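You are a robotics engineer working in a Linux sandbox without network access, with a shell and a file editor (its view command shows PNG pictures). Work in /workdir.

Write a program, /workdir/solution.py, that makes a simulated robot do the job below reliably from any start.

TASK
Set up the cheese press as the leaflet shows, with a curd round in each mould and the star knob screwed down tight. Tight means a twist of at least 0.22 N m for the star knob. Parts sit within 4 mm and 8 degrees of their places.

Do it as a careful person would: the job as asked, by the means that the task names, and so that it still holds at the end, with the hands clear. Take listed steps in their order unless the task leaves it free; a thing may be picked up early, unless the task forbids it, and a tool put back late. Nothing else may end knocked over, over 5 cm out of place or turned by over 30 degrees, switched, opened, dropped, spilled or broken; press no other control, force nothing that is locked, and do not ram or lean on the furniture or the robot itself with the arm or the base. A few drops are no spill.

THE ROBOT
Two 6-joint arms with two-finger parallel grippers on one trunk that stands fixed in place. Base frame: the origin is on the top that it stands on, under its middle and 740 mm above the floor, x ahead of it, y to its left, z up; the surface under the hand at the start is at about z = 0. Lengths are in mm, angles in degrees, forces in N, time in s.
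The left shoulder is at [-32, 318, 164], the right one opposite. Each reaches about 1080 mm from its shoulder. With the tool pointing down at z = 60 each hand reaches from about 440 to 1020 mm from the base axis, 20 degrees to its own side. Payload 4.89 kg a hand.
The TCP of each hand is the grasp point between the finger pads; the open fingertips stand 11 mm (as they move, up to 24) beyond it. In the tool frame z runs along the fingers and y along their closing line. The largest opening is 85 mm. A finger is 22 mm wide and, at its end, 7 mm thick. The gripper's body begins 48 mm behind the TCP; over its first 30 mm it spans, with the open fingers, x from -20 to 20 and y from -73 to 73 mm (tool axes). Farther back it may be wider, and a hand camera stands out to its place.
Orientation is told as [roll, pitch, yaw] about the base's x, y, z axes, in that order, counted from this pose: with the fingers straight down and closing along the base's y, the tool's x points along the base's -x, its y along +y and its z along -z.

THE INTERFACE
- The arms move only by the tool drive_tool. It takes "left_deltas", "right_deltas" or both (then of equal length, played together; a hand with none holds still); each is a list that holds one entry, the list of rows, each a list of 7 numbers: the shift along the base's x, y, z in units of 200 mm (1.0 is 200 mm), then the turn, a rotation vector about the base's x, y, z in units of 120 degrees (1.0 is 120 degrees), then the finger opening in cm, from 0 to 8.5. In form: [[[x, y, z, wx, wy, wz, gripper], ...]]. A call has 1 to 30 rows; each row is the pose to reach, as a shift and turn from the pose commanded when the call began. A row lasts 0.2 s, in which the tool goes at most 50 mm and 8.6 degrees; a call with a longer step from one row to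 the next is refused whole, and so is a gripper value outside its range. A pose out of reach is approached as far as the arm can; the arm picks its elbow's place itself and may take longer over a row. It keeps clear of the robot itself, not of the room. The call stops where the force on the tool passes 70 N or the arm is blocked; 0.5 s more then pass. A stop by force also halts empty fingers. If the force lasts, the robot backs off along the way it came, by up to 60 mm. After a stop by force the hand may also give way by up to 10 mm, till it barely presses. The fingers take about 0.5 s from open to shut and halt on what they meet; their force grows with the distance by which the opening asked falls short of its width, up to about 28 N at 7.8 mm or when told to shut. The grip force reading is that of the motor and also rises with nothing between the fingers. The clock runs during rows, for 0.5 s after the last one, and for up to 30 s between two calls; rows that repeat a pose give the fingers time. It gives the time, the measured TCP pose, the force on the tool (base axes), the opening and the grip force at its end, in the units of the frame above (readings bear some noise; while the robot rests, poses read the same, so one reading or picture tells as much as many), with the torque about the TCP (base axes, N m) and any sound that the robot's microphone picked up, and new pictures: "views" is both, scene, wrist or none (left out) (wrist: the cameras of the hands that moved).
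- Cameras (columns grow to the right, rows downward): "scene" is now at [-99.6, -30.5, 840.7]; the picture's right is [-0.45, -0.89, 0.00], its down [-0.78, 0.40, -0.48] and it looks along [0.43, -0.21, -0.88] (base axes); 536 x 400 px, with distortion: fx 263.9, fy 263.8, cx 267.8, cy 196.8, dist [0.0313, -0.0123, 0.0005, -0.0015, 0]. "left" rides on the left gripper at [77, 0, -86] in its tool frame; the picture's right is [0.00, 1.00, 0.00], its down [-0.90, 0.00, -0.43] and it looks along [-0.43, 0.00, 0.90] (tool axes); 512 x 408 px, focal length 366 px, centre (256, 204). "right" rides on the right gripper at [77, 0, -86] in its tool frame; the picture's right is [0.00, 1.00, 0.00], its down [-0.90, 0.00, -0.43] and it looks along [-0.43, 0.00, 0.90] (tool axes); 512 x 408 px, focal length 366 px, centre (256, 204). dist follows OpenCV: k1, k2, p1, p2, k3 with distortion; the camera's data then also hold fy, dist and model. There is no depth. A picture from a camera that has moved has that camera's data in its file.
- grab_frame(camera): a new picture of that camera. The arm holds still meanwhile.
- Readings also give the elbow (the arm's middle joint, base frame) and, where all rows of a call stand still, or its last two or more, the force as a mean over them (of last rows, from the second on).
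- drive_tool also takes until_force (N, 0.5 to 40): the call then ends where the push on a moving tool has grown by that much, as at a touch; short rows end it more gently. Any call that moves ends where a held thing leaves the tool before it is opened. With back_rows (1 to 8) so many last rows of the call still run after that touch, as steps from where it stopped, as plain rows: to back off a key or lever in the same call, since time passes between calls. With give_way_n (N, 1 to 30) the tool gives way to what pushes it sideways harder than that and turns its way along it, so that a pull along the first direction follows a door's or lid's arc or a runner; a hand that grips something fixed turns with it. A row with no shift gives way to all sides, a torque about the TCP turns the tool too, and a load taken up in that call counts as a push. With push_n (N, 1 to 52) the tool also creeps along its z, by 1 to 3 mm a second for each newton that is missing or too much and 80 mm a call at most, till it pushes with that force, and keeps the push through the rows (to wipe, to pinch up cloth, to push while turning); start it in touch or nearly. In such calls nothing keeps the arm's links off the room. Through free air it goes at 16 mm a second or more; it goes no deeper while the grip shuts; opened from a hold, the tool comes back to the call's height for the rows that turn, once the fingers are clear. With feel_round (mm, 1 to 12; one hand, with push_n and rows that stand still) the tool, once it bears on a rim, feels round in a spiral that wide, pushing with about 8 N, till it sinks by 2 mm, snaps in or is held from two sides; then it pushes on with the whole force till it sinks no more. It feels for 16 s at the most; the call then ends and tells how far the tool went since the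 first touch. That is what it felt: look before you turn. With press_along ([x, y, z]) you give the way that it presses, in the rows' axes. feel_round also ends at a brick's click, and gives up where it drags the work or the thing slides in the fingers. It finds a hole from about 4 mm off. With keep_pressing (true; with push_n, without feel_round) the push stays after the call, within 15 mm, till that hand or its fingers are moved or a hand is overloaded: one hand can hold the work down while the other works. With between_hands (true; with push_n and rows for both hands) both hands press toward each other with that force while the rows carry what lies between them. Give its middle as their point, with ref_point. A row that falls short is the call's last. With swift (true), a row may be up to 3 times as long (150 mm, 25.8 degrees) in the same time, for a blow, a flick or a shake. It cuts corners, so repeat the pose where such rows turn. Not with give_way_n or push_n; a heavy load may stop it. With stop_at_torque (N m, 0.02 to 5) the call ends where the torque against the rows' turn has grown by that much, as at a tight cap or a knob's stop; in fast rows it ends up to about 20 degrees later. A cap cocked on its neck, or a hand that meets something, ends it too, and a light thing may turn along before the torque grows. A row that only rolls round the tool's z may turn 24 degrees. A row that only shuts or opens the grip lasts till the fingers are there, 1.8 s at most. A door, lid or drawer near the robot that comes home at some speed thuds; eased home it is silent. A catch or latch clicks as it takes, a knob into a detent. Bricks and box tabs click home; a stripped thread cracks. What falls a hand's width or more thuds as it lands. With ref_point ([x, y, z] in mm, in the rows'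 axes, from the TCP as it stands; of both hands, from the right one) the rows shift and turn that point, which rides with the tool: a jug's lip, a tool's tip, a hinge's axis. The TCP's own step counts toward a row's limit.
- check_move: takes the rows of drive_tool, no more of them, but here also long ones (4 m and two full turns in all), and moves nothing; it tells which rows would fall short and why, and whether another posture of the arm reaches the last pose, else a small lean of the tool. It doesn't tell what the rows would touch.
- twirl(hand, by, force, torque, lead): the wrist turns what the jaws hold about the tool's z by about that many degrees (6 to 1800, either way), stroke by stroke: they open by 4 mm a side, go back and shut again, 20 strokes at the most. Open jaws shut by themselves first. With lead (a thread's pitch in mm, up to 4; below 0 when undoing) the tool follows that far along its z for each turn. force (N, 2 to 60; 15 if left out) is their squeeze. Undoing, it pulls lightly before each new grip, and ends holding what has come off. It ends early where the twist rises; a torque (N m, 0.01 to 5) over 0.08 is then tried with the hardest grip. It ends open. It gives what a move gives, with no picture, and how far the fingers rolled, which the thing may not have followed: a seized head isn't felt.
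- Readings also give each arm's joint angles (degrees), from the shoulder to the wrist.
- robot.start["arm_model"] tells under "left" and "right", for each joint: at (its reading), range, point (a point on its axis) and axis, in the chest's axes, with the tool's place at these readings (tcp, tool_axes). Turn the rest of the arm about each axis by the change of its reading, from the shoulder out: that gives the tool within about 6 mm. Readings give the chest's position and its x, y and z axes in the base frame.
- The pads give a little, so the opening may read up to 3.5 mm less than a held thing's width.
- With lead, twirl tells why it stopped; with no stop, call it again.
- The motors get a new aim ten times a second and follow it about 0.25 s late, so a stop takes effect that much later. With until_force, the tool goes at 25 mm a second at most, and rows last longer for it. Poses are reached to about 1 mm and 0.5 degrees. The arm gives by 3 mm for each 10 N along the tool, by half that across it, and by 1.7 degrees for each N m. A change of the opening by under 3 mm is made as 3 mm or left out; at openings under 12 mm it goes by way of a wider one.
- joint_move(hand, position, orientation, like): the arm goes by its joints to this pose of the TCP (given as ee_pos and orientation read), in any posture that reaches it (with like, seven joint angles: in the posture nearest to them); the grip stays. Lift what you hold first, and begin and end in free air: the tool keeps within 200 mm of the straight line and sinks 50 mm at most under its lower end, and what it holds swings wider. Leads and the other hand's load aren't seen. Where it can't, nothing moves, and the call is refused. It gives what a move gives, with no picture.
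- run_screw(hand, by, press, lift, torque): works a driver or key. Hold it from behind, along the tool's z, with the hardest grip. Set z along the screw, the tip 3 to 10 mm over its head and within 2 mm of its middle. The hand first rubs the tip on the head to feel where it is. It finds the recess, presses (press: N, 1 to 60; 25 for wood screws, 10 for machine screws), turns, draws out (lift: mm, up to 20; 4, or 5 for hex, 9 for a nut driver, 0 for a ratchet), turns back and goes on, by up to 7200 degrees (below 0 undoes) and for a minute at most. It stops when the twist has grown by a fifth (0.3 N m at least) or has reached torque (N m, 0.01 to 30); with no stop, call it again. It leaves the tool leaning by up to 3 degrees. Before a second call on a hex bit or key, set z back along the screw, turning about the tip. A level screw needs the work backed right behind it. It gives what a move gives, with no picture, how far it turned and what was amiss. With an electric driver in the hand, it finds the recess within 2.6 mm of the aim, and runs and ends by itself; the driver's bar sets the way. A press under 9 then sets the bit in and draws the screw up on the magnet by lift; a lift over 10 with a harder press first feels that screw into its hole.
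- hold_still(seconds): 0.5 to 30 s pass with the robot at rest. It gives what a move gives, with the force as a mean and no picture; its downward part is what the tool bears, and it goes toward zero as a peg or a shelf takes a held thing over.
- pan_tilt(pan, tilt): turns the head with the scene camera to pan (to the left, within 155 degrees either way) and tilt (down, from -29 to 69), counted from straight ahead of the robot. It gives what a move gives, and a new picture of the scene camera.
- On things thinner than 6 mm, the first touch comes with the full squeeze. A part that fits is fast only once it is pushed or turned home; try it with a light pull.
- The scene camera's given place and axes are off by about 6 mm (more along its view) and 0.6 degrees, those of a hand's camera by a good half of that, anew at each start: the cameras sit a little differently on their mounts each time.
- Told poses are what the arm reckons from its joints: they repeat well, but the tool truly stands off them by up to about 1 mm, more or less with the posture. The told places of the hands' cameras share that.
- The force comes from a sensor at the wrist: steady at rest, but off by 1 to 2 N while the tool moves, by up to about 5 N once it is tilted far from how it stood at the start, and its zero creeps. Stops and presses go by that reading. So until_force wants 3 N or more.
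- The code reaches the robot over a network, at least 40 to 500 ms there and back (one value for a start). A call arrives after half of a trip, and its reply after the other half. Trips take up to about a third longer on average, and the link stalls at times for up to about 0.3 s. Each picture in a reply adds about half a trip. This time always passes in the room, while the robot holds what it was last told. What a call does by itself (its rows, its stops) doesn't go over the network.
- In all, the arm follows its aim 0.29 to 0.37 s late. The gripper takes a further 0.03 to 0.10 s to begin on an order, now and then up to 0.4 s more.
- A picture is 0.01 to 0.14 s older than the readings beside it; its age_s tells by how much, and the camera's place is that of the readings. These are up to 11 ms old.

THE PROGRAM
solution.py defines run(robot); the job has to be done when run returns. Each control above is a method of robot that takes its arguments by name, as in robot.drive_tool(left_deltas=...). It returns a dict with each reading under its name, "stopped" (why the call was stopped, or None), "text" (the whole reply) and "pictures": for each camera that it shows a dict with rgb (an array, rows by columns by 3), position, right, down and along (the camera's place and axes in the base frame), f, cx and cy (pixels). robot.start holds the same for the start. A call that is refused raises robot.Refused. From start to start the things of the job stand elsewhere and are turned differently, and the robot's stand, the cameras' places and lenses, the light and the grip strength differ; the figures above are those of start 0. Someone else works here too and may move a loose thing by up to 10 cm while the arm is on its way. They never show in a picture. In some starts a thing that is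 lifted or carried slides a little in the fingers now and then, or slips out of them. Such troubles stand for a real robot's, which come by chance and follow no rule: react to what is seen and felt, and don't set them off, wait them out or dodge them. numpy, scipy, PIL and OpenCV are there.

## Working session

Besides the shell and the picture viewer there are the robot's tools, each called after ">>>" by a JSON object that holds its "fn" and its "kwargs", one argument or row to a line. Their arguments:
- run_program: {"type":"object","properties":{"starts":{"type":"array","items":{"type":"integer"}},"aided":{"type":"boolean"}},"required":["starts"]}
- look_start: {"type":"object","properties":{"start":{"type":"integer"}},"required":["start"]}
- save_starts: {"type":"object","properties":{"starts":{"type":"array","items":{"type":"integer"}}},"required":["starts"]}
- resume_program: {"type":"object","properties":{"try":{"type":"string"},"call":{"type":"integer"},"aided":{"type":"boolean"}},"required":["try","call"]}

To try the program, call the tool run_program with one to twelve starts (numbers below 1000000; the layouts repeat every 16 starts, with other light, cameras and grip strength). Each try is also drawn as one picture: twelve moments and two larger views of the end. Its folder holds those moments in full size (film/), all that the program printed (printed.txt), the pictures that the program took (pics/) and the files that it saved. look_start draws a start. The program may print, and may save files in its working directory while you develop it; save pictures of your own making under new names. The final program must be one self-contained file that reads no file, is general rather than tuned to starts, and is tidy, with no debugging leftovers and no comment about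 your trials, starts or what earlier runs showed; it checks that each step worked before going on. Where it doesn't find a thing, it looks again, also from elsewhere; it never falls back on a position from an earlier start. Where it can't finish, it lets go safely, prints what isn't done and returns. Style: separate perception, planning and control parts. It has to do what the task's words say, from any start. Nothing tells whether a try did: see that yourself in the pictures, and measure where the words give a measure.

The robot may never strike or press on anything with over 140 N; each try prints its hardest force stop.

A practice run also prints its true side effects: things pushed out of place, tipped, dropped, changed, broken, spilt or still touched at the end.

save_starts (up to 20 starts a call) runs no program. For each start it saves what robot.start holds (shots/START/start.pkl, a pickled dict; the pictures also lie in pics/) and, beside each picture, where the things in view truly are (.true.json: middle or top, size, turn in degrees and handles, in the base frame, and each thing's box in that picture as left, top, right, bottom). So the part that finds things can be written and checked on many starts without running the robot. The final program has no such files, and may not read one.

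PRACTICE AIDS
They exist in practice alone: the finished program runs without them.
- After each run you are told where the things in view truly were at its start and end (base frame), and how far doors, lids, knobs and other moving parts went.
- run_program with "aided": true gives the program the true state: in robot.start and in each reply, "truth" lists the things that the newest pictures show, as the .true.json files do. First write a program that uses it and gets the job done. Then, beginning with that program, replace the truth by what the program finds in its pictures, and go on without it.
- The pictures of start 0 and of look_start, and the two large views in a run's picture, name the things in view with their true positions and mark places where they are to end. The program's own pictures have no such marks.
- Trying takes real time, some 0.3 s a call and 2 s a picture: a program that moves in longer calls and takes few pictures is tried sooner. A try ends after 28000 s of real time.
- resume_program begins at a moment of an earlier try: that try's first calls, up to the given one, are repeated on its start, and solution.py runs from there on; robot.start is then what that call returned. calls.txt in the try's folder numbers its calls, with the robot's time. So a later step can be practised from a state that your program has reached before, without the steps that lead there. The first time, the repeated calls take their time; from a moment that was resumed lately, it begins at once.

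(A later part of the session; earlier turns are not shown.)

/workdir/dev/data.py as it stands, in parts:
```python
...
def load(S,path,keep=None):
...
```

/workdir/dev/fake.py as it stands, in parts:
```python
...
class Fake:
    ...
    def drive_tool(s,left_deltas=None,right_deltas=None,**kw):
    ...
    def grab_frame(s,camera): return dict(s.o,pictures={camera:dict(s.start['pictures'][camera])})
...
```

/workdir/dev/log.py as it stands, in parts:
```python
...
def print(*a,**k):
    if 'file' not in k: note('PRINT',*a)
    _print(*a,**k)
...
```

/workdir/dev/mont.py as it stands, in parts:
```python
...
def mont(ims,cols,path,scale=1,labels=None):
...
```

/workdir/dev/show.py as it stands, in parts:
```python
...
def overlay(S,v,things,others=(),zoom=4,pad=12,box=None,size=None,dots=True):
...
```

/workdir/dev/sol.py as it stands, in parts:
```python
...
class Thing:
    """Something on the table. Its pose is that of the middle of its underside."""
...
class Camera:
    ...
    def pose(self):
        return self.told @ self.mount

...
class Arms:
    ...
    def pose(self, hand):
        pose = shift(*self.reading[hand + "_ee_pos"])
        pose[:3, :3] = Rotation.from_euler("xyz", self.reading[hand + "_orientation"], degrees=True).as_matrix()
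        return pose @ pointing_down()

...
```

```bash
cd /workdir; sed -n '/STEP pan/,$p' runs/013_start11/notes.txt | sed 's/the force on the tool changed by as much as was asked/FS/; s/; the commanded pose is now the measured one//' | grep -v "feel {'until_force'.*[0-9]  $" | cut -c1-230 | head -150
```

```text
74@180 STEP pan
74@180 plan pan right 0 0 30 54
74@180 rest left [-160.   -22.    62.    40.    90.   110.9] -39
78@198 locate pan [np.float64(0.92)]
78@198 hover pan 2.9 [ 61.5 251.   -0.7] 0.0
81@205 down 0.81 [ 0.2  0.2 -1.1]
82@207        grip {} z 29.7 F [-0.6, 0.0, 2.7] T [-0.03, -0.1, -0.03] w 2.8 15.6  
85@209 held 0.5 0.79 [ 0.4  0.8 -1.3] [ 0.5 -0.  -0.2] 2.8
87@214 held 0.49 0.82 [ 0.1 -1.   0.4] [ 0.3 -1.   0.1] 3.2
87@214 guides [0.8] [array([ 0.6,  0.3, -0.1])]
90@218 held 0.82 0.85 [ 0.2 -0.1 -0.1] [ 0.3  0.8 -0.4] 2.8
90@218 guides [0.8] [array([0.2, 0.1, 0.2])]
92@222 entry 146.82 156.0
94@230        feel {'until_force': 4.0} z 57.3 F [-0.8, -0.1, -2.0] T [-0.03, -0.07, 0.01] w 3.2 15.8 stopped in row 6 (right hand): FS; the commanded pose now lies on the row's line, as far along as the tool got 
94@230 seated 3.46
95@232        grip {} z 57.3 F [-0.2, -0.3, -0.2] T [0.05, -0.02, 0.02] w 8.0 0.1  
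97@235 placed 0.88 [-0.9 -0.1 -2.3] [ 0.4 -0.1 -0.6]
97@235 STEP mould
97@235 plan mould right 0 1 30 65
99@239 locate mould [np.float64(0.93)]
99@239 hover mould 2.1 [277.  191.   -0.8] 0.0
102@245 down 0.09 [ 0.5 -0.3 -0. ]
103@247 plan mould right 0 1 30 69
105@251 locate mould [np.float64(0.15), np.float64(0.54)]
105@251 hover mould 55.4 [299.4 139.8  -0. ] 0.0
105@251 plan mould right 0 1 27 69
107@254 locate mould [np.float64(0.94)]
107@254 hover mould 3.5 [297.7 142.8  -0.3] 0.0
110@260 down 0.8 [-0.1  0.   0.3]
111@262        grip {} z 52.1 F [0.2, -0.3, 0.1] T [0.04, 0.03, 0.02] w 57.6 19.3  
114@265 held 0.7 0.77 [ 0.  -0.4  0.1] [0.1 0.1 0. ] 57.6
116@267 held 0.66 0.64 [ 0.6 -0.4 -0.7] [ 0.  -0.2  0. ] 57.6
116@267 guides [0.9] [array([ 1. , -1. ,  0.1])]
120@276 held 0.78 0.78 [ 0.4 -0.4  0.1] [0.1 0.1 0. ] 57.6
120@276 guides [0.8] [array([-0.5, -0. ,  0.3])]
122@280 entry 1.23 8.5
123@282        feel {'until_force': 4.0} z 81.1 F [-0.1, -0.2, 0.6] T [0.02, 0.0, 0.01] w 57.6 19.6 stopped in row 3 (right hand): FS; the commanded pose now lies on the row's line, as far along as the tool got 
123@282 seated 1.13
124@283        grip {} z 81.1 F [-0.1, -0.1, 0.0] T [0.03, -0.02, 0.02] w 67.2 0.1  
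126@286 placed 0.93 [ 0.3 -0.1 -0.1] [-0.1 -0.1  0. ]
126@286 STEP mould
126@286 plan mould right 0 -1 30 65
128@289 locate mould [np.float64(0.94)]
128@289 hover mould 3.0 [422.1 232.9  -0.2] 0.0
131@295 down 0.79 [-0.4  0.1  0.4]
132@297        grip {} z 51.3 F [0.1, -0.2, 0.0] T [0.03, 0.02, 0.02] w 57.6 19.9  
135@300 held 0.53 0.65 [ 0.3 -0.7 -1.6] [ 0.  -0.7 -0. ] 57.6
137@303 held 0.63 0.8 [ 0.7 -0.5 -0.3] [0.  0.3 0. ] 57.6
137@303 guides [0.8] [array([-0.3,  0.9, -0.4])]
141@313 held 0.59 0.68 [-0.1  0.  -1.5] [-0. -1. -0.] 57.6
141@313 guides [0.8] [array([-0.2, -0.1,  0.7])]
143@317 entry 1.88 8.5
144@318        feel {'until_force': 4.0} z 80.6 F [0.1, -0.3, 0.1] T [0.08, 0.04, 0.02] w 57.6 19.5 stopped in row 3 (right hand): FS; the commanded pose now lies on the row's line, as far along as the tool got 
144@318 seated 1.88
145@319        grip {} z 80.6 F [-0.1, -0.3, -0.6] T [0.05, -0.01, 0.01] w 67.2 0.1  
147@322 placed 0.91 [ 0.1 -0.6  0.5] [-0.8 -0.1 -0. ]
147@322 STEP curd
147@322 plan curd left -15 -1 30 42
147@322 rest right [ 16.   -5.   40.   35.   90.  -83.9] -70
152@345 locate curd [np.float64(0.75)]
152@345 hover curd 3.6 [ 205.2 -396.4    0.1] 0.0
155@351 down 0.71 [-0.4  0.4 -0. ]
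156@352        grip {} z 59.5 F [-0.6, 1.3, 2.4] T [-0.14, -0.09, 0.07] w 45.2 1.8  
159@355 held 0.4 0.45 [-2.1 -0.3  2.9] [ 0.  0. -0.] 44.8
161@358 held 0.34 0.58 [-1.2 -1.5  1. ] [ 0.5  0.5 -0.1] 44.8
161@358 guides [0.8] [array([-1.1,  1.8, -0. ])]
164@365 held 0.5 0.54 [-1.2  0.7  1. ] [-1.3 -0.5  0.4] 44.8
164@365 guides [0.6] [array([ 0.3, -0.4,  0.8])]
166@368 entry 43.33 51.5
167@370 seated 26.33
168@372        grip {} z 118.4 F [-0.6, 0.8, 1.0] T [-0.14, -0.1, 0.03] w 56.8 0.0  
170@374 placed 0.7 [ 0.3 -1.1 -1.1] [-1.3 -1.8 -0. ]
170@374 STEP curd
170@374 plan curd left 0 1 30 55
170@374 rest right [-160.   -5.   40.   35.   90.  -84.] -73
174@387 locate curd [np.float64(0.76)]
174@387 hover curd 4.7 [ -31.6 -300.6   -0. ] 0.0
177@393 down 0.69 [-0.2  0.2  0.1]
178@394        grip {} z 56.5 F [-0.2, 0.2, 1.5] T [-0.01, 0.0, 0.01] w 44.8 1.9  
181@397 held 0.21 0.48 [-3.5 -0.3  4.2] [-0.5 -0.4  0. ] 44.4
183@403 held 0.33 0.37 [-0.6  0.8 -0.6] [-0.4  0.5 -0. ] 44.4
183@403 guides [0.9] [array([-0.3,  0.5, -0.1])]
186@409 held 0.34 0.41 [ 0.1  0.8 -2. ] [-0.1  0.6 -0. ] 44.4
186@409 guides [0.8] [array([-0.6,  0.1,  0.6])]
188@413 entry 43.37 51.5
189@415 seated 25.75
190@416        grip {} z 118.1 F [-0.3, 0.7, 0.5] T [-0.1, -0.02, 0.02] w 57.2 0.0  
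192@418 placed 0.69 [-1.1 -2.3 -1.6] [-2.1 -0.1 -0. ]
192@418 STEP follower
192@418 plan follower left 0 -1 30 70
194@423 locate follower [np.float64(0.72)]
194@423 hover follower 2.1 [ 228.5 -254.6    0.8] 0.0
197@428 down 0.72 [ 0.1  0.2 -0.3]
198@430        grip {} z 39.0 F [0.3, 0.9, 1.5] T [-0.11, 0.08, 0.01] w 24.0 17.3  
201@432 held 0.42 0.74 [-0.2  1.1  0.2] [ 0.2 -0.4  0. ] 24.0
203@435 held 0.66 0.52 [-1.3 -0.5  2.4] [0.8 2.6 0. ] 24.0
203@435 guides [0.9] [array([ 0.3, -0.5, -0.2])]
206@442 held 0.68 0.7 [-0.2  0.4 -0.1] [-0.1  0.6 -0. ] 24.0
206@442 guides [0.8] [array([-0.6,  0.1,  0.8])]
208@445 entry 1.21 5.5
209@447        feel {'until_force': 4.0} z 112.9 F [0.0, 0.0, 1.6] T [0.06, 0.04, 0.02] w 24.0 16.8 stopped in row 5 (left hand): FS; the commanded pose now lies on the row's line, as far along as the tool got 
209@447 seated -3.49
210@448        grip {} z 112.5 F [-0.6, 0.7, 2.4] T [-0.01, -0.1, 0.02] w 36.0 0.1  
212@451 placed 0.65 [-0.4 -1.1  3.9] [-0.9 -0.4 -0. ]
212@451 STEP follower
212@451 plan follower left 0 1 30 60
214@455 locate follower [np.float64(0.73)]
214@455 hover follower 3.9 [ 291.1 -430.8    0.6] 0.0
217@460 down 0.72 [ 0.1  0.3 -0.3]
218@462        grip {} z 39.4 F [-0.4, 0.6, 1.2] T [-0.07, -0.03, 0.01] w 23.6 17.2  
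221@464 held 0.36 0.73 [-0.   1.5 -0.6] [-0.4 -0.8  0. ] 23.6
223@469 held 0.68 0.65 [ 0.1 -0.1  0.4] [-0.1  1.6 -0. ] 23.6
223@469 guides [0.9] [array([-0.2, -0. , -0.2])]
226@475 held 0.72 0.72 [0.  0.2 0.1] [-0.1  0.4 -0. ] 23.6
226@475 guides [0.8] [array([-0.6,  0. ,  0.7])]
228@479 entry 0.76 5.5
229@480        feel {'until_force': 4.0} z 115.0 F [0.0, 0.5, 1.3] T [-0.04, 0.03, 0.01] w 23.6 17.4 stopped in row 4 (left hand): FS; the commanded pose now lies on the row's line, as far along as the tool got 
229@480 seated -1.03
230@482        grip {} z 115.0 F [0.2, 0.1, 0.5] T [0.0, 0.04, 0.0] w 35.6 0.1  
232@484 placed 0.58 [0.2 0.2 0.9] [0.3 0.7 0. ]
232@484 STEP bar
232@484 plan bar left 0 0 30 65
234@486 locate bar [np.float64(0.92)]
234@486 hover bar 1.5 [371.5 -61.8   0.8] 0.0
237@492 down 0.86 [ 0.1  0.  -0.3]
238@494        grip {} z 30.4 F [-0.3, 0.6, 0.9] T [-0.08, -0.01, 0.0] w 34.0 19.8  
241@496 held 0.29 0.8 [-0.4  1.   0.3] [ 0.2 -0.2 -0.2] 34.0
243@499 held 0.79 0.79 [ 0.2 -0.3 -0.3] [ 0.1  0.  -0. ] 34.0
243@499 guides [0.9 0.7 0.7] [array([-1.2, -0. , -0. ]), array([-0. ,  1.3,  0.1]), array([-0.3,  0.2,  0.1])]
246@502 held 0.75 0.83 [ 0.8 -0.2 -0.3] [-0.2  0.2 -0. ] 34.0
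246@502 guides [0.8 0.  0. ] [array([0.4, 0.2, 0.1]), array([0., 0., 0.]), array([0., 0., 0.])]
248@506 entry 60.71 68.0
250@511        feel {'until_force': 4.0} z 142.9 F [-0.3, -0.1, 1.2] T [0.05, -0.02, 0.03] w 34.0 20.0 stopped in row 8 (left hand): FS; the commanded pose now lies on the row's line, as far along as the tool got 
250@511 seated 1.1
251@512        grip {} z 142.9 F [-0.2, 0.2, 0.3] T [-0.03, -0.02, 0.01] w 44.4 0.1  
253@514 placed 0.84 [0.2 0.5 0.8] [0.1 0.2 0.1]
253@514 STEP spring
253@514 plan spring left 0 0 15 58
255@517 locate spring [np.float64(0.52), np.float64(0.61), np.float64(0.41), np.float64(0.33)]
255@517 hover spring 4.7 [283.9 -95.5  -0. ] 0.0
258@523 down 0.79 [-0.7 -0.   0.2]
259@525        grip {} z 32.2 F [-0.5, 0.2, 0.9] T [-0.02, -0.04, 0.01] w 19.6 16.9  
262@527 held 0.61 0.74 [-1.3  0.7 -0. ] [-0.8 -3.4  0. ] 19.6
264@530 held 0.62 0.75 [-1.3  0.7 -0.2] [-0.6 -2.5  0. ] 19.6
264@530 guides [0.8] [array([ 0.4, -0.1,  0.1])]
267@533 held 0.64 0.73 [-1.5  1.2 -0.1] [-2.1 -3.7  0. ] 19.6
267@533 guides [0.8] [array([ 0. , -0.3,  0.4])]
269@536 entry 45.0 52.0
271@541        feel {'until_force': 4.0} z 160.7 F [-0.1, 0.6, 1.3] T [-0.1, 0.01, 0.03] w 19.6 15.9 stopped in row 8 (left hand): FS; the commanded pose now lies on the row's line, as far along as the tool got 
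271@541 seated 0.3
```

View /workdir/runs/013_start11/film.png

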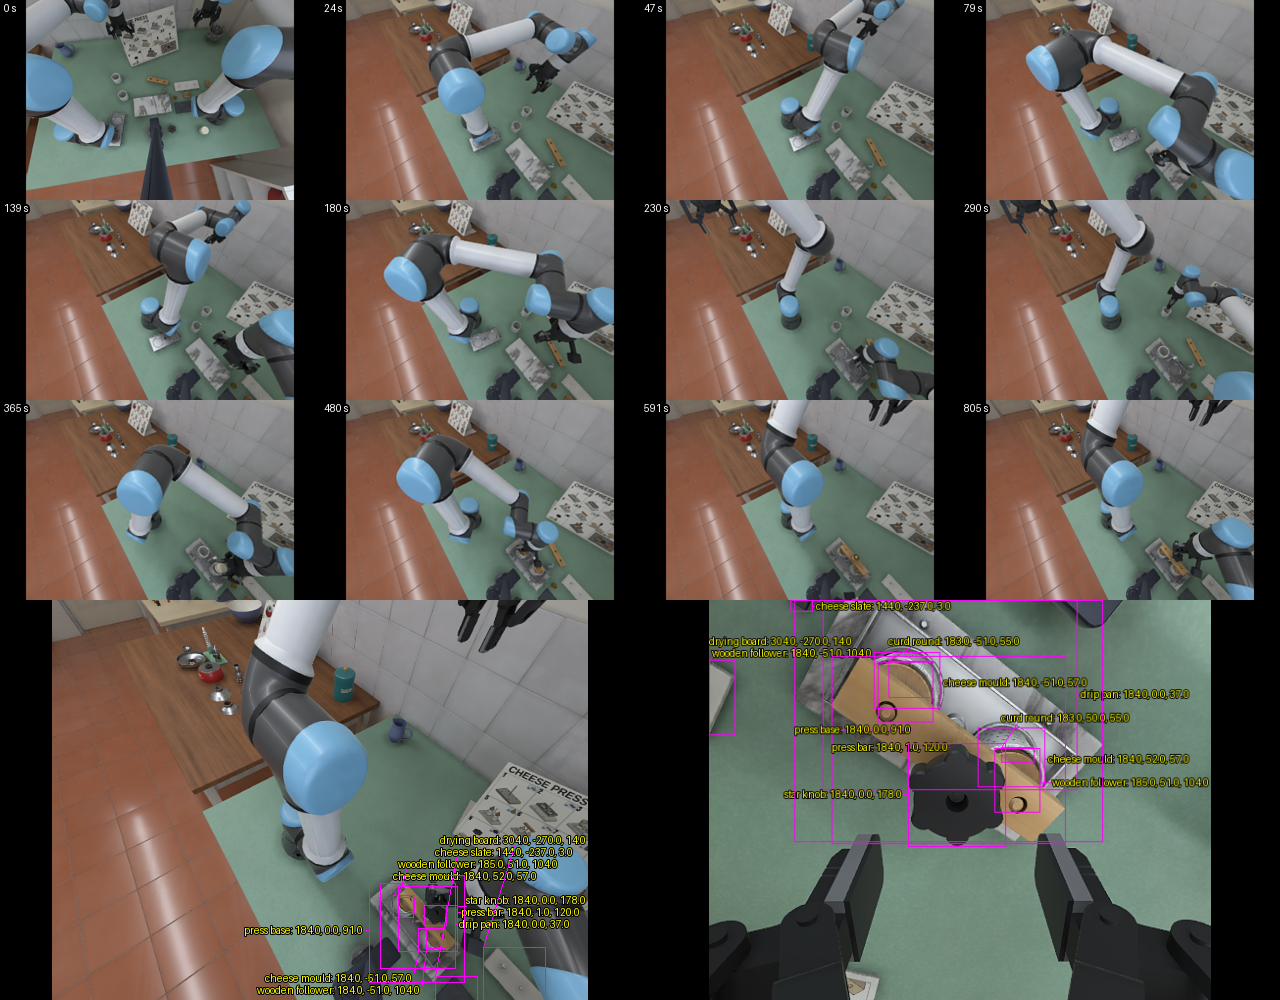

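```bash
cd /workdir; sed -n '/STEP washer/,$p' runs/013_start11/notes.txt | sed 's/the force on the tool changed by as much as was asked/FS/; s/; the commanded pose now.*//' | grep -v "feel {'until_force'.*[0-9]  $" | sed 's/right_ee_pos.*//' | cut -c1-800; tail -25 runs/013_start11/calls.txt; ls runs/013_start11/
```

```text
274@544 STEP washer
274@544 plan washer left 0 0 8 57
276@548 locate washer [np.float64(0.81)]
276@548 hover washer 1.3 [ 220.5 -166.1    0.3] 0.0
279@554 down 0.87 [-0.5  0.2  0. ]
280@556        grip {} z 26.5 F [-0.2, 0.0, 0.2] T [0.0, 0.01, 0.01] w 27.6 17.5  
283@558 held 0.39 0.9 [ 1.1  1.5 -0.6] [0.8 2.3 0. ] 27.6
285@561 held 0.52 0.88 [ 0.7 -0.9 -0.6] [-0.3  0.3  0. ] 27.6
285@561 guides [0.8] [array([ 0.1, -0.1,  0.2])]
288@564 held 0.86 0.87 [-0.  -0.1 -0.1] [-0.2  0.1  0. ] 27.6
288@564 guides [0.8] [array([ 0.1, -0. ,  0.4])]
290@568 entry 14.26 22.5
292@571        feel {'until_force': 4.0} z 184.9 F [-0.1, 0.7, 0.9] T [-0.04, -0.03, 0.01] w 27.6 17.3 stopped in row 7 (left hand): FS
292@571 seated 1.96
293@572        grip {} z 184.8 F [-0.1, 0.1, 0.6] T [-0.02, 0.01, 0.01] w 36.0 0.0  
295@573 placed 0.78 [ 0.8 -1.4 -0.2] [-3.   1.9  0. ]
295@573 STEP knob
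295@573 plan knob right 0 0 24 49
295@573 rest left [ 0.  -5.  40.  35.  90.  -3.1] -79
299@591 locate knob [np.float64(0.79)]
299@591 hover knob 2.2 [   8.  -104.4   -0.7] 0.0
302@597 down 0.64 [-0.9  0.2 -0.1]
303@598        grip {} z 25.8 F [-0.2, 0.0, 0.3] T [-0.03, 0.0, 0.04] w 45.2 18.1  
306@601 held 0.5 0.71 [-1.  -0.3  0.4] [ 0.9  0.2 -0.1] 45.2
308@604 held 0.38 0.67 [-0.3 -0.7 -0.5] [ 0.2  0.5 -0.1] 45.2
308@604 guides [0.8] [array([ 1.3, -0.6,  0.2])]
311@607 held 0.48 0.71 [0.  0.5 0.8] [ 0.2 -0.3  0.1] 45.2
311@607 guides [0.8] [array([-0.5,  0. ,  0.1])]
313@611        feel {'until_force': 4.0} z 205.2 F [-0.1, 0.7, 0.4] T [0.01, -0.04, 0.02] w 45.2 18.4 stopped in row 6 (right hand): FS
313@611 entry 1.45 4.0
314@612        feel {'until_force': 4.0} z 201.9 F [1.9, 4.0, -2.1] T [0.25, -0.12, 0.03] w 45.2 18.4 stopped in row 4 (right hand): FS
314@612 seated -1.85
315@682     twirl {'hand': 'right', 'by': 1800, 'force': 25, 'torque': 0.3, 'lead': 1.5} time_s: 681.9 | left_ee_pos: [348.0, 285.1, 666.5] | left_orientation: [0.1, -0.2, -3.5] | left_wrist_force: [-0.2, 0.1, 0.0] | left_mean force: [-0.13, 0.11, 0.1] | left_wrist_torque: [-0.01, -0.02, -0.01] | left_grip_width: 36.0 | left_grasp_force: 0.0 | left_joint angles: [0.2, -5.1, 0.0, 40.2, 35.3, 90.0, -3.3] | left_elbow: [21.9, 413.2, 587.0] | 
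317@749     twirl {'hand': 'right', 'by': 1800, 'force': 25, 'torque': 0.3, 'lead': 1.5} time_s: 749.3 | left_ee_pos: [348.0, 285.1, 666.5] | left_orientation: [0.1, -0.2, -3.5] | left_wrist_force: [-0.1, 0.4, 0.0] | left_mean force: [-0.11, 0.17, 0.02] | left_wrist_torque: [-0.05, -0.01, 0.0] | left_grip_width: 36.0 | left_grasp_force: 0.1 | left_joint angles: [0.2, -5.1, 0.0, 40.2, 35.3, 90.0, -3.3] | left_elbow: [21.9, 413.2, 587.0] | 
319@801     twirl {'hand': 'right', 'by': 1800, 'force': 25, 'torque': 0.3, 'lead': 1.5} time_s: 801.4 | left_ee_pos: [348.0, 285.0, 666.5] | left_orientation: [0.1, -0.2, -3.5] | left_wrist_force: [-0.1, 0.6, 0.1] | left_mean force: [-0.18, 0.27, 0.07] | left_wrist_torque: [-0.07, -0.01, 0.0] | left_grip_width: 36.0 | left_grasp_force: 0.1 | left_joint angles: [0.2, -5.1, 0.0, 40.2, 35.3, 90.0, -3.3] | left_elbow: [21.9, 413.2, 587.0] | 
321@803        grip {} z 194.5 F [-0.1, 0.1, -0.3] T [-0.02, 0.01, -0.01] w 56.4 0.0  
299 590.9 s grab_frame
300 592.0 s drive_tool
301 596.8 s drive_tool
302 597.0 s grab_frame
303 598.3 s drive_tool
304 598.5 s grab_frame
305 600.8 s drive_tool
306 600.9 s grab_frame
307 604.1 s drive_tool
308 604.3 s grab_frame
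309 605.5 s drive_tool
310 607.1 s drive_tool
311 607.2 s grab_frame
312 608.4 s drive_tool
313 610.7 s drive_tool
314 612.1 s drive_tool
315 681.9 s twirl
316 682.1 s grab_frame
317 749.3 s twirl
318 749.5 s grab_frame
319 801.4 s twirl
320 801.6 s grab_frame
321 802.9 s drive_tool
322 804.3 s drive_tool
323 804.4 s grab_frame
calls.txt
film
film.png
log.pkl
notes.txt
pics
printed.txt
snaps.pkl
solution.py
```

```bash
cd /workdir; cat > solution.py <<'E'
def run(robot):
    for i in range(5):
        o=robot.twirl(hand='right',by=1800,force=25,torque=0.3,lead=1.5)
        print([l for l in o['text'].split('\n') if not l.startswith(('left','chest','head','right_el','right_j'))],'STOPPED',o['stopped'])
        if i==0: print([k for k in o if not k.startswith(('left','right_'))])
        if o['stopped']: break
    o=robot.twirl(hand='right',by=90,force=25,torque=0.3,lead=1.5)
    print([l for l in o['text'].split('\n') if not l.startswith(('left','chest','head','right_el','right_j'))],'STOPPED',o['stopped'])
    robot.grab_frame(camera='right')
E
```

```text
(no output)
```

>>> {"fn": "resume_program", "kwargs": {
  "try": "013_start11",
  "call": 314
}}

```text
start 11: the program ran to its end; ended at 813 s after 5 calls; force stops 0; side effects: none; picture: runs/014_start11/film.png
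truly, at the start (base frame, mm): drip pan middle [60.0, 251.0, 12.0], turned 169.0 degrees; cheese mould middle [276.0, 191.0, 28.0], turned -52.0 degrees; wooden follower middle [292.0, -432.0, 26.0], turned 59.0 degrees; cheese mould middle [422.0, 233.0, 28.0], turned 58.0 degrees; curd round middle [-31.0, -301.0, 23.0], turned -179.0 degrees; wooden follower middle [229.0, -255.0, 26.0], turned -90.0 degrees; press bar middle [372.0, -62.0, 8.0], turned 68.0 degrees; press spring middle [284.0, -97.0, 15.0], turned 84.0 degrees; thrust washer middle [221.0, -167.0, 5.0], turned 95.0 degrees; star knob middle [7.0, -105.0, 11.0], turned 59.0 degrees; leaflet middle [680.0, -50.0, 133.0], turned -73.0 degrees; mortar middle [719.0, -595.0, 45.0], turned -20.0 degrees; drying board middle [304.0, -270.0, 14.0], turned -90.0 degrees
truly, at the end (base frame, mm): drip pan middle [184.0, 0.0, 37.0], turned -90.0 degrees; cheese mould middle [184.0, 52.0, 57.0], turned -37.0 degrees; curd round middle [183.0, -51.0, 55.0], turned 115.0 degrees; wooden follower middle [186.0, 51.0, 104.0], turned 74.0 degrees; cheese mould middle [184.0, -51.0, 57.0], turned 89.0 degrees; curd round middle [183.0, 50.0, 55.0], turned -29.0 degrees; wooden follower middle [184.0, -51.0, 104.0], turned -90.0 degrees; press bar middle [184.0, 1.0, 120.0], turned 89.0 degrees; press spring middle [183.0, 0.0, 143.0], turned 114.0 degrees; star knob middle [184.0, 0.0, 178.0], turned 144.0 degrees; press base middle [184.0, 0.0, 91.0], turned -90.0 degrees; cheese slate middle [144.0, -237.0, 3.0], turned -90.0 degrees; drying board middle [304.0, -270.0, 14.0], turned -90.0 degrees
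['time_s: 681.7', 'right_ee_pos: [184.2, -0.3, 199.6]', 'right_orientation: [-1.1, 1.0, -94.9]', 'right_wrist_force: [0.0, -0.1, -0.4]', 'right_mean force: [-0.21, -0.09, -0.29]', 'right_wrist_torque: [0.0, 0.01, 0.01]', 'right_grip_width: 67.2', 'right_grasp_force: 0.1', 'fingers rolled: 1040.0', 'strokes: 7'] STOPPED None
['stopped', 'text', 'time_s', 'chest position', 'chest axes', 'head pan, tilt', 'fingers rolled', 'strokes', 'pictures']
['time_s: 749.2', 'right_ee_pos: [184.3, -0.1, 195.4]', 'right_orientation: [-1.2, 0.7, -94.7]', 'right_wrist_force: [0.4, -0.3, -0.2]', 'right_mean force: [-0.05, -0.27, -0.34]', 'right_wrist_torque: [0.04, 0.08, 0.0]', 'right_grip_width: 67.2', 'right_grasp_force: 0.0', 'fingers rolled: 900.0', 'strokes: 6'] STOPPED None
['time_s: 799.5', 'right_ee_pos: [184.4, -0.1, 194.0]', 'right_orientation: [1.6, 0.0, 42.4]', 'right_wrist_force: [-0.2, 0.2, -0.4]', 'right_mean force: [-0.12, 0.3, -0.49]', 'right_wrist_torque: [-0.03, 0.0, 0.01]', 'right_grip_width: 67.2', 'right_grasp_force: 0.0', 'fingers rolled: 453.0', 'strokes: 5', 'stopped: the twist at the wrist rose to the torque asked for'] STOPPED the twist at the wrist rose to the torque asked for
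['time_s: 812.9', 'right_ee_pos: [184.6, -0.1, 194.2]', 'right_orientation: [1.4, 0.1, 22.7]', 'right_wrist_force: [0.1, 0.2, -0.4]', 'right_mean force: [0.12, 0.11, -0.59]', 'right_wrist_torque: [-0.04, 0.03, 0.0]', 'right_grip_width: 67.6', 'right_grasp_force: 0.0', 'fingers rolled: 13.0', 'strokes: 2', 'stopped: the twist at the wrist rose to the torque asked for'] STOPPED the twist at the wrist rose to the torque asked for
```

```bash
cd /workdir; tail -7 runs/014_start11/calls.txt; cat > solution.py <<'E'
import numpy as np
def run(robot):
    def row(deg,op): return [0,0,0,0,0,deg/120,op]
    o=robot.drive_tool(right_deltas=[[row(0,0)]])
    o=robot.hold_still(seconds=0.5)
    print('grip',o['right_grip_width'],o['right_wrist_torque'],o['right_orientation'],o['right_joint angles'])
    for i in range(30):
        o=robot.drive_tool(right_deltas=[[row(-3,0),row(-3,0),row(-3,0)]])
        print(o['right_orientation'][2],o['right_wrist_torque'][2],o['right_grip_width'],o['right_wrist_force'],o['stopped'],o.get('sound'),[l for l in o['text'].split('\n') if not l.startswith(('left','right_','chest','head','time')) and 'allow' not in l])
    o=robot.drive_tool(right_deltas=[[row(0,7)]])
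    robot.grab_frame(camera='right')
E
```

```text
313 610.7 s drive_tool
314 612.1 s drive_tool
315 681.7 s twirl
316 749.2 s twirl
317 799.5 s twirl
318 812.9 s twirl
319 813.1 s grab_frame
```

>>> {"fn": "resume_program", "kwargs": {
  "try": "014_start11",
  "call": 317
}}

```text
start 11: the program ran to its end; ended at 848 s after 34 calls; force stops 0; side effects: none; picture: runs/015_start11/film.png
truly, at the start (base frame, mm): drip pan middle [60.0, 251.0, 12.0], turned 169.0 degrees; cheese mould middle [276.0, 191.0, 28.0], turned -52.0 degrees; wooden follower middle [292.0, -432.0, 26.0], turned 59.0 degrees; cheese mould middle [422.0, 233.0, 28.0], turned 58.0 degrees; curd round middle [-31.0, -301.0, 23.0], turned -179.0 degrees; wooden follower middle [229.0, -255.0, 26.0], turned -90.0 degrees; press bar middle [372.0, -62.0, 8.0], turned 68.0 degrees; press spring middle [284.0, -97.0, 15.0], turned 84.0 degrees; thrust washer middle [221.0, -167.0, 5.0], turned 95.0 degrees; star knob middle [7.0, -105.0, 11.0], turned 59.0 degrees; leaflet middle [680.0, -50.0, 133.0], turned -73.0 degrees; mortar middle [719.0, -595.0, 45.0], turned -20.0 degrees; drying board middle [304.0, -270.0, 14.0], turned -90.0 degrees
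truly, at the end (base frame, mm): drip pan middle [184.0, 0.0, 37.0], turned -90.0 degrees; cheese mould middle [184.0, 51.0, 57.0], turned -37.0 degrees; wooden follower middle [185.0, 51.0, 104.0], turned 74.0 degrees; cheese mould middle [183.0, -51.0, 57.0], turned 89.0 degrees; curd round middle [183.0, 50.0, 55.0], turned -28.0 degrees; wooden follower middle [183.0, -51.0, 104.0], turned -89.0 degrees; press bar middle [184.0, 1.0, 120.0], turned 89.0 degrees; press spring middle [183.0, 0.0, 143.0], turned 114.0 degrees; star knob middle [184.0, 0.0, 178.0], turned 142.0 degrees; press base middle [184.0, 0.0, 91.0], turned -90.0 degrees; cheese slate middle [144.0, -237.0, 3.0], turned -90.0 degrees; drying board middle [304.0, -270.0, 14.0], turned -90.0 degrees
grip 45.6 [0.08, 0.15, -0.07] [1.5, -0.1, 42.4] [54.8, -6.6, 0.0, 119.2, 113.0, 88.5, 12.4]
39.8 0.2 45.6 [0.5, -0.9, -0.1] None None []
36.9 0.22 45.6 [0.3, -0.8, 0.0] None None []
34.1 0.38 45.6 [-0.1, 0.6, -0.5] None None []
31.2 0.3 45.6 [-0.3, 0.8, -0.5] None None []
28.0 0.33 45.6 [0.7, -0.5, 0.2] None None []
25.0 0.4 45.6 [-0.3, -0.2, -0.2] None None []
21.9 0.34 45.6 [0.9, -0.3, 0.0] None None []
19.8 0.71 46.0 [0.3, 0.2, -0.1] None None []
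16.7 0.59 46.4 [-0.7, -0.4, -0.5] None None []
13.6 0.62 47.2 [0.4, -0.5, -0.3] None None []
10.7 0.69 48.0 [-4.4, -0.3, -2.2] None None []
7.4 0.62 49.2 [0.6, 0.0, -3.2] None None []
4.6 0.58 49.6 [-0.4, -0.1, -2.9] None None []
1.3 0.55 50.4 [0.2, -0.7, -0.7] None None []
-1.4 0.52 50.8 [0.3, -0.5, -0.7] None None []
-4.9 0.45 50.8 [-0.5, -1.4, -0.2] None None []
-8.0 0.35 51.2 [1.0, -0.6, -0.4] None None []
-10.9 0.37 51.2 [0.5, 0.6, -0.6] None None []
-14.0 0.29 50.8 [0.4, -0.7, -0.6] None None []
-17.3 0.21 50.4 [-0.6, -4.1, -0.6] None None []
-20.2 0.12 50.0 [2.5, -2.7, -0.5] None None []
-23.3 0.1 49.2 [-1.5, -3.4, -0.9] None None []
-26.4 -0.01 48.4 [-0.1, -4.9, -0.5] None None []
-29.6 0.02 47.6 [-1.9, -3.9, -0.2] None None []
-32.3 0.09 46.8 [0.2, -6.2, -0.8] None None []
-35.2 0.15 46.4 [0.1, -4.8, -0.5] None None []
-38.0 0.33 45.6 [0.3, -5.7, -0.6] None None []
-40.3 0.7 46.0 [-0.6, -5.6, -0.6] None None []
-43.4 0.61 46.8 [-1.8, -3.6, -0.5] None None []
-46.3 0.7 47.2 [-1.6, -4.0, -0.4] None None []
```

```bash
cd /workdir; cat > dev/n.sh <<'E'
#!/bin/bash
# n.sh run_dir [from-pattern]
sed -n "/${2:-.}/,\$p" /workdir/runs/$1/notes.txt | sed 's/stopped in row \([0-9]*\) ([a-z]* hand): the force on the tool changed by as much as was asked/FS\1/; s/; the commanded pose now.*//; s/np.float64//g; s/array//g; s/  */ /g; s/\[ /[/g' | grep -v "feel {'until_force'.*[0-9] *$" | cut -c1-${3:-200}
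E
chmod +x dev/n.sh; for s in 8 2 13; do echo == $s; dev/n.sh 013_start$s 'STEP curd'; done; echo == 4; dev/n.sh 013_start4; echo == 5; dev/n.sh 013_start5
```

```text
== 8
136@363 STEP curd
136@363 plan curd right 0 -1 17 74
136@363 rest left [-160. -5. 40. 35. 90. -67.6] 31
140@376 locate curd [(0.82)]
140@376 hover curd 0.9 [104.1 94.7 -0.2] 0.0
143@383 down 0.81 [-0.4 0.2 -0.4]
144@385 grip {} z 56.6 F [-0.1, 1.0, 0.9] T [-0.12, 0.0, 0.02] w 44.9 2.1 
147@388 held 0.25 0.59 [-2.9 -0.5 1.2] [1. -1. -0.] 44.9
149@392 held 0.26 0.57 [-0.6 0.2 1.7] [-0.3 -0.6 -0. ] 44.9
149@392 guides [0.9] [([-0.2, -0.1, 0.2])]
150@394 play {} z 260.4 F [0.2, 0.1, -0.7] T [0.01, 0.04, 0.01] w 44.9 1.0 stopped in row 1 (right hand): the held thing left the tool; the commanded pose is now the measured one 
150@394 PRINT Not done: the right arm was stopped: stopped in row 1 (right hand): the held thing left the tool; the commanded pose is now the measured one.
== 2
138@339 STEP curd
138@339 plan curd right 0 1 30 62
138@339 rest left [0. -5. 40. 35. 90. 64.2] -42
141@352 locate curd [(0.78)]
141@352 hover curd 3.0 [557.2 -536. 0.2] 0.0
144@357 down 0.73 [-0.6 0.2 -0.5]
145@359 grip {} z 57.2 F [0.4, 0.6, 1.2] T [-0.09, 0.04, -0.02] w 44.5 1.1 
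148@361 held 0.26 0.52 [-3.2 0.5 2.5] [0.4 -0.5 0. ] 44.5
150@364 held 0.34 0.51 [-0.2 -0.9 1. ] [0.1 0.4 0. ] 44.5
150@364 guides [0.9] [([-0.4, -0.1, 0.3])]
153@371 held 0.51 0.6 [1.9 0.7 -2. ] [-1.4 0.7 0. ] 44.5
153@371 guides [0.7] [([-0.1, -0.2, 0.7])]
155@374 entry 43.5 51.5
156@376 seated 26.19
157@377 grip {} z 118.9 F [-0.1, 0.3, 0.7] T [-0.06, -0.03, -0.01] w 57.2 0.0 
159@380 placed 0.7 [0.5 1.2 -2.1] [1.2 -0.1 -0. ]
159@380 STEP curd
159@380 plan curd right -15 -1 30 52
162@387 locate curd [(0.81)]
162@387 hover curd 2.1 [221.7 -542.4 -0.5] 0.0
165@392 down 0.75 [-0.6 0.1 -1. ]
166@394 grip {} z 57.7 F [0.6, 0.2, 1.4] T [-0.07, 0.03, 0.01] w 42.8 1.8 
168@395 grip {} z 57.7 F [0.4, 0.2, 0.8] T [-0.05, 0.05, 0.01] w 68.0 0.0 
169@397 PRINT Not done: the fingers closed to 43 mm on the curd.
== 13
142@433 STEP curd
142@433 plan curd right 0 1 10 58
142@433 rest left [0. -5. 40. 35. 90. 65.6] -40
145@446 locate curd [(0.82)]
145@446 hover curd 3.6 [381.3 -500.1 5.8] 0.4
148@453 down 0.76 [-0.1 0.2 -0.7]
149@455 grip {} z 62.2 F [0.4, -0.1, 1.5] T [-0.01, 0.05, 0.0] w 44.5 1.3 
152@458 held 0.37 0.54 [-2.6 0. 2.6] [0.5 -0.3 0. ] 44.5
154@463 held 0.34 0.56 [-0.2 0.5 1.6] [-1.1 0.1 -0. ] 44.5
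154@463 guides [0.6] [([1.2, 0.1, 0.1])]
157@471 held 0.54 0.59 [2.6 0.8 -2.1] [-1.2 1.4 -0. ] 44.5
157@471 guides [0.5] [([-0.3, 0.3, -0.3])]
159@475 entry 43.81 51.5
160@477 seated 26.01
161@478 grip {} z 118.8 F [0.0, 0.6, 0.4] T [-0.1, 0.01, 0.0] w 57.2 0.0 
163@481 placed 0.73 [-0.2 2.5 -2.7] [0.2 0.2 0. ]
163@481 STEP curd
163@481 plan curd right 0 -1 12 57
165@486 locate curd [(0.64), (0.79)]
165@486 hover curd 5.7 [417.9 -561.6 3.1] 12.4
168@493 down 0.77 [0.1 0. -1.6]
169@495 grip {} z 58.9 F [-0.2, -0.2, 2.1] T [-0.02, -0.02, -0.04] w 42.0 3.1 
171@497 grip {} z 58.0 F [-0.1, 0.3, 0.6] T [-0.07, 0.0, -0.03] w 68.8 0.0 
172@500 PRINT Not done: the fingers closed to 42 mm on the curd.
== 4
8@18 rest right [-112. -5. 40. 35. 90. -74.6] -44
11@25 rest right [48. -5. 40. 35. 90. -74.7] -44
11@25 PRINT A rest was left out: there is no free way for the right arm.
11@25 rest right [-160. -5. 40. 35. 90. -74.7] -44
15@44 rest right [144. -22. 62. 40. 90. -74.6] -29
16@48 text: ['right hand out of reach, approached as far as the arm can: row 10 (row 10: the arm would meet the other arm; short by 33.0 mm and 6.0 degrees)']
16@48 fell short right [-99.6 -10.4 43.8 33.7 90.4 -74.7] [144. -22. 62. 40. 90. -74.6]
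17@49 text: ['right hand out of reach, approached as far as the arm can: row 1 (row 1: the arm would meet the other arm; short by 14.0 mm and 3.0 degrees)']
17@49 fell short right [-99.7 -10.4 43.8 33.6 90.3 -74.8] [144. -22. 62. 40. 90. -74.6]
18@50 text: ['right hand out of reach, approached as far as the arm can: row 1 (row 1: the arm would meet the other arm; short by 17.0 mm and 2.0 degrees)']
18@50 fell short right [-99.7 -10.4 43.8 33.6 90.3 -74.8] [144. -22. 62. 40. 90. -74.6]
18@50 PRINT A rest was left out: the right arm fell short.
18@50 rest right [128. -22. 62. 40. 90. -74.6] -29
19@52 text: ['right hand out of reach, approached as far as the arm can: row 1 (row 1: the arm would meet the other arm; short by 15.0 mm and 3.0 degrees)']
19@52 fell short right [-99.7 -10.4 43.8 33.6 90.3 -74.8] [128. -22. 62. 40. 90. -74.6]
20@53 text: ['right hand out of reach, approached as far as the arm can: row 1 (row 1: the arm would meet the other arm; short by 14.0 mm and 3.0 degrees)']
20@53 fell short right [-99.7 -10.4 43.8 33.6 90.3 -74.8] [128. -22. 62. 40. 90. -74.6]
21@54 text: ['right hand out of reach, approached as far as the arm can: row 1 (row 1: the arm would meet the other arm; short by 17.0 mm and 3.0 degrees)']
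21@54 fell short right [-99.7 -10.4 43.8 33.6 90.3 -74.8] [128. -22. 62. 40. 90. -74.6]
21@54 PRINT A rest was left out: the right arm fell short.
21@54 rest right [160. -22. 62. 40. 90. -74.6] -29
22@55 text: ['right hand out of reach, approached as far as the arm can: row 1 (row 1: the arm would meet the other arm; short by 12.0 mm and 3.0 degrees)']
22@55 fell short right [-99.7 -10.4 43.8 33.6 90.3 -74.8] [160. -22. 62. 40. 90. -74.6]
23@56 text: ['right hand out of reach, approached as far as the arm can: row 1 (row 1: the arm would meet the other arm; short by 17.0 mm and 3.0 degrees)']
23@56 fell short right [-99.7 -10.4 43.8 33.6 90.3 -74.8] [160. -22. 62. 40. 90. -74.6]
24@58 text: ['right hand out of reach, approached as far as the arm can: row 1 (row 1: the arm would meet the other arm; short by 16.0 mm and 3.0 degrees)']
24@58 fell short right [-99.7 -10.4 43.8 33.6 90.3 -74.8] [160. -22. 62. 40. 90. -74.6]
24@58 PRINT A rest was left out: the right arm fell short.
33@80 rest right [-112. -5. 40. 35. 90. -74.8] 31
43@106 rest right [-160. -5. 40. 35. 90. -75.2] -20
76@220 rest right [-144. -5. 40. 35. 90. -114.5] -82
77@229 PRINT A viewpoint was left out: there is no free way for the left arm.
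77@229 PRINT A viewpoint was left out: there is no free way for the left arm.
77@229 PRINT A viewpoint was left out: there is no free way for the left arm.
77@229 PRINT A viewpoint was left out: there is no free way for the left arm.
77@229 PRINT A viewpoint was left out: there is no free way for the left arm.
77@229 PRINT A viewpoint was left out: there is no free way for the left arm.
77@229 STEP pan
77@229 plan pan left 0 0 30 56
77@229 PRINT Not done: there is no free way for the left arm.
== 5
10@21 PRINT A viewpoint was left out: there is no free way for the left arm.
21@57 rest right [96. -22. 62. 40. 90. -23.4] -50
35@94 PRINT A viewpoint was left out: there is no free way for the left arm.
35@94 PRINT A viewpoint was left out: there is no free way for the left arm.
35@94 PRINT A viewpoint was left out: there is no free way for the left arm.
35@94 PRINT A viewpoint was left out: there is no free way for the left arm.
38@117 PRINT A viewpoint was left out: there is no free way for the left arm.
63@207 rest right [-112. -5. 40. 35. 90. 120.] -82
76@234 STEP pan
76@234 plan pan left 0 0 30 56
79@243 locate pan [(0.88)]
79@243 hover pan 2.4 [113.7 160.8 0.4] 0.0
82@252 PRINT Not done: the hand stopped 14 mm before the pan.
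```

```bash
cd /workdir/dev; export OMP_NUM_THREADS=1 OPENBLAS_NUM_THREADS=1; cat mont.py | head -20; cat > ov.py <<'E'
"""ov.py run n1 n2 ... : overlays of the held/nearest thing in logged pictures"""
import sol as S,numpy as np,cv2,data,show,sys
from mont import mont
run=sys.argv[1];ns=[int(a) for a in sys.argv[3:]];kind=sys.argv[2]
V=data.load(S,f'/workdir/runs/{run}/log.pkl',lambda l:l['n'] in ns);ims=[]
for v in V:
    T=[S.Thing(k,p) for k,p in v.log['things']]
    L=[S.Thing(k,v.tool@p) for h,(k,p) in v.log['load'].items() if h==v.cam]
    C=[t for t in T+L if t.kind==kind];t=min(C,key=lambda t:np.linalg.norm(t.pose[:3,3]-v.tool[:3,3]))
    ims.append(show.overlay(S,v,[t],T+L,size=480,pad=25))
mont(ims,3,'../view/a.png',1.0)
E
python3 ov.py 013_start11 curd 174 177 179 181 186 192
```

```text
import sys,cv2,numpy as np
def mont(ims,cols,path,scale=1,labels=None):
    h=max(i.shape[0] for i in ims);w=max(i.shape[1] for i in ims)
    rows=(len(ims)+cols-1)//cols
    M=np.zeros((rows*h,cols*w,3),np.uint8)
    for k,i in enumerate(ims):
        if i.ndim==2: i=np.dstack([i]*3)
        r,c=divmod(k,cols); M[r*h:r*h+i.shape[0],c*w:c*w+i.shape[1]]=i
        if labels: cv2.putText(M,str(labels[k]),(c*w+4,r*h+16),0,0.55,(0,255,255),2)
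    if scale!=1: M=cv2.resize(M,None,fx=scale,fy=scale,interpolation=cv2.INTER_CUBIC if scale>1 else cv2.INTER_AREA)
    cv2.imwrite(path,M)
if __name__=='__main__':
    out=sys.argv[1];cols=int(sys.argv[2]);sc=float(sys.argv[3])
    mont([cv2.imread(p) for p in sys.argv[4:]],cols,out,sc,['/'.join(p.split('/')[-3:]).replace('/pics','').replace('.png','') for p in sys.argv[4:]])
```

View /workdir/view/a.png

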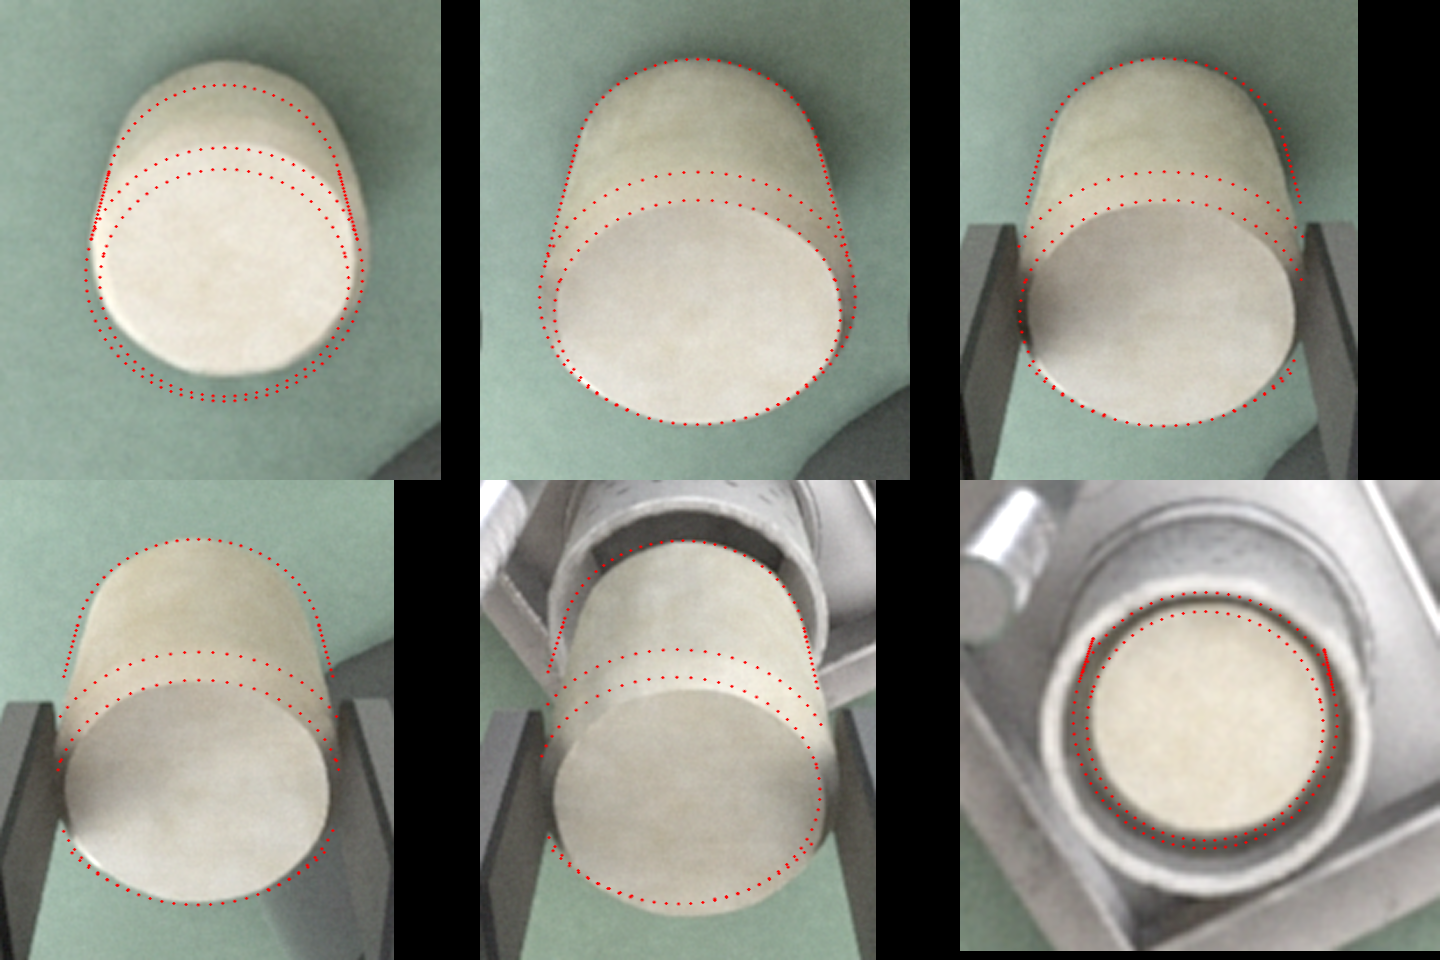

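```bash
cd /workdir/dev; export OMP_NUM_THREADS=1 OPENBLAS_NUM_THREADS=1; cat > tmp.py <<'E'
import sol as S,numpy as np,cv2,data,show,sys
from mont import mont
V=data.load(S,f'/workdir/runs/013_start11/log.pkl',lambda l:l['n'] in (279,281,283,285,221,223,306,308));ims=[]
for v in V:
    T=[S.Thing(k,p) for k,p in v.log['things']]
    L=[S.Thing(k,v.tool@p) for h,(k,p) in v.log['load'].items() if h==v.cam]
    t=min(T+L,key=lambda t:np.linalg.norm(t.middle-v.tool[:3,3]))
    ims.append(show.overlay(S,v,[t],T+L,box=(156,90,356,330),zoom=2))
    print(v.log['n'],v.reading[v.cam+'_grip_width'])
mont(ims,4,'../view/a.png',0.95)
E
python3 tmp.py
```

```text
221 23.6
223 23.6
279 42.0
281 27.6
283 27.6
285 27.6
306 45.2
308 45.2
```

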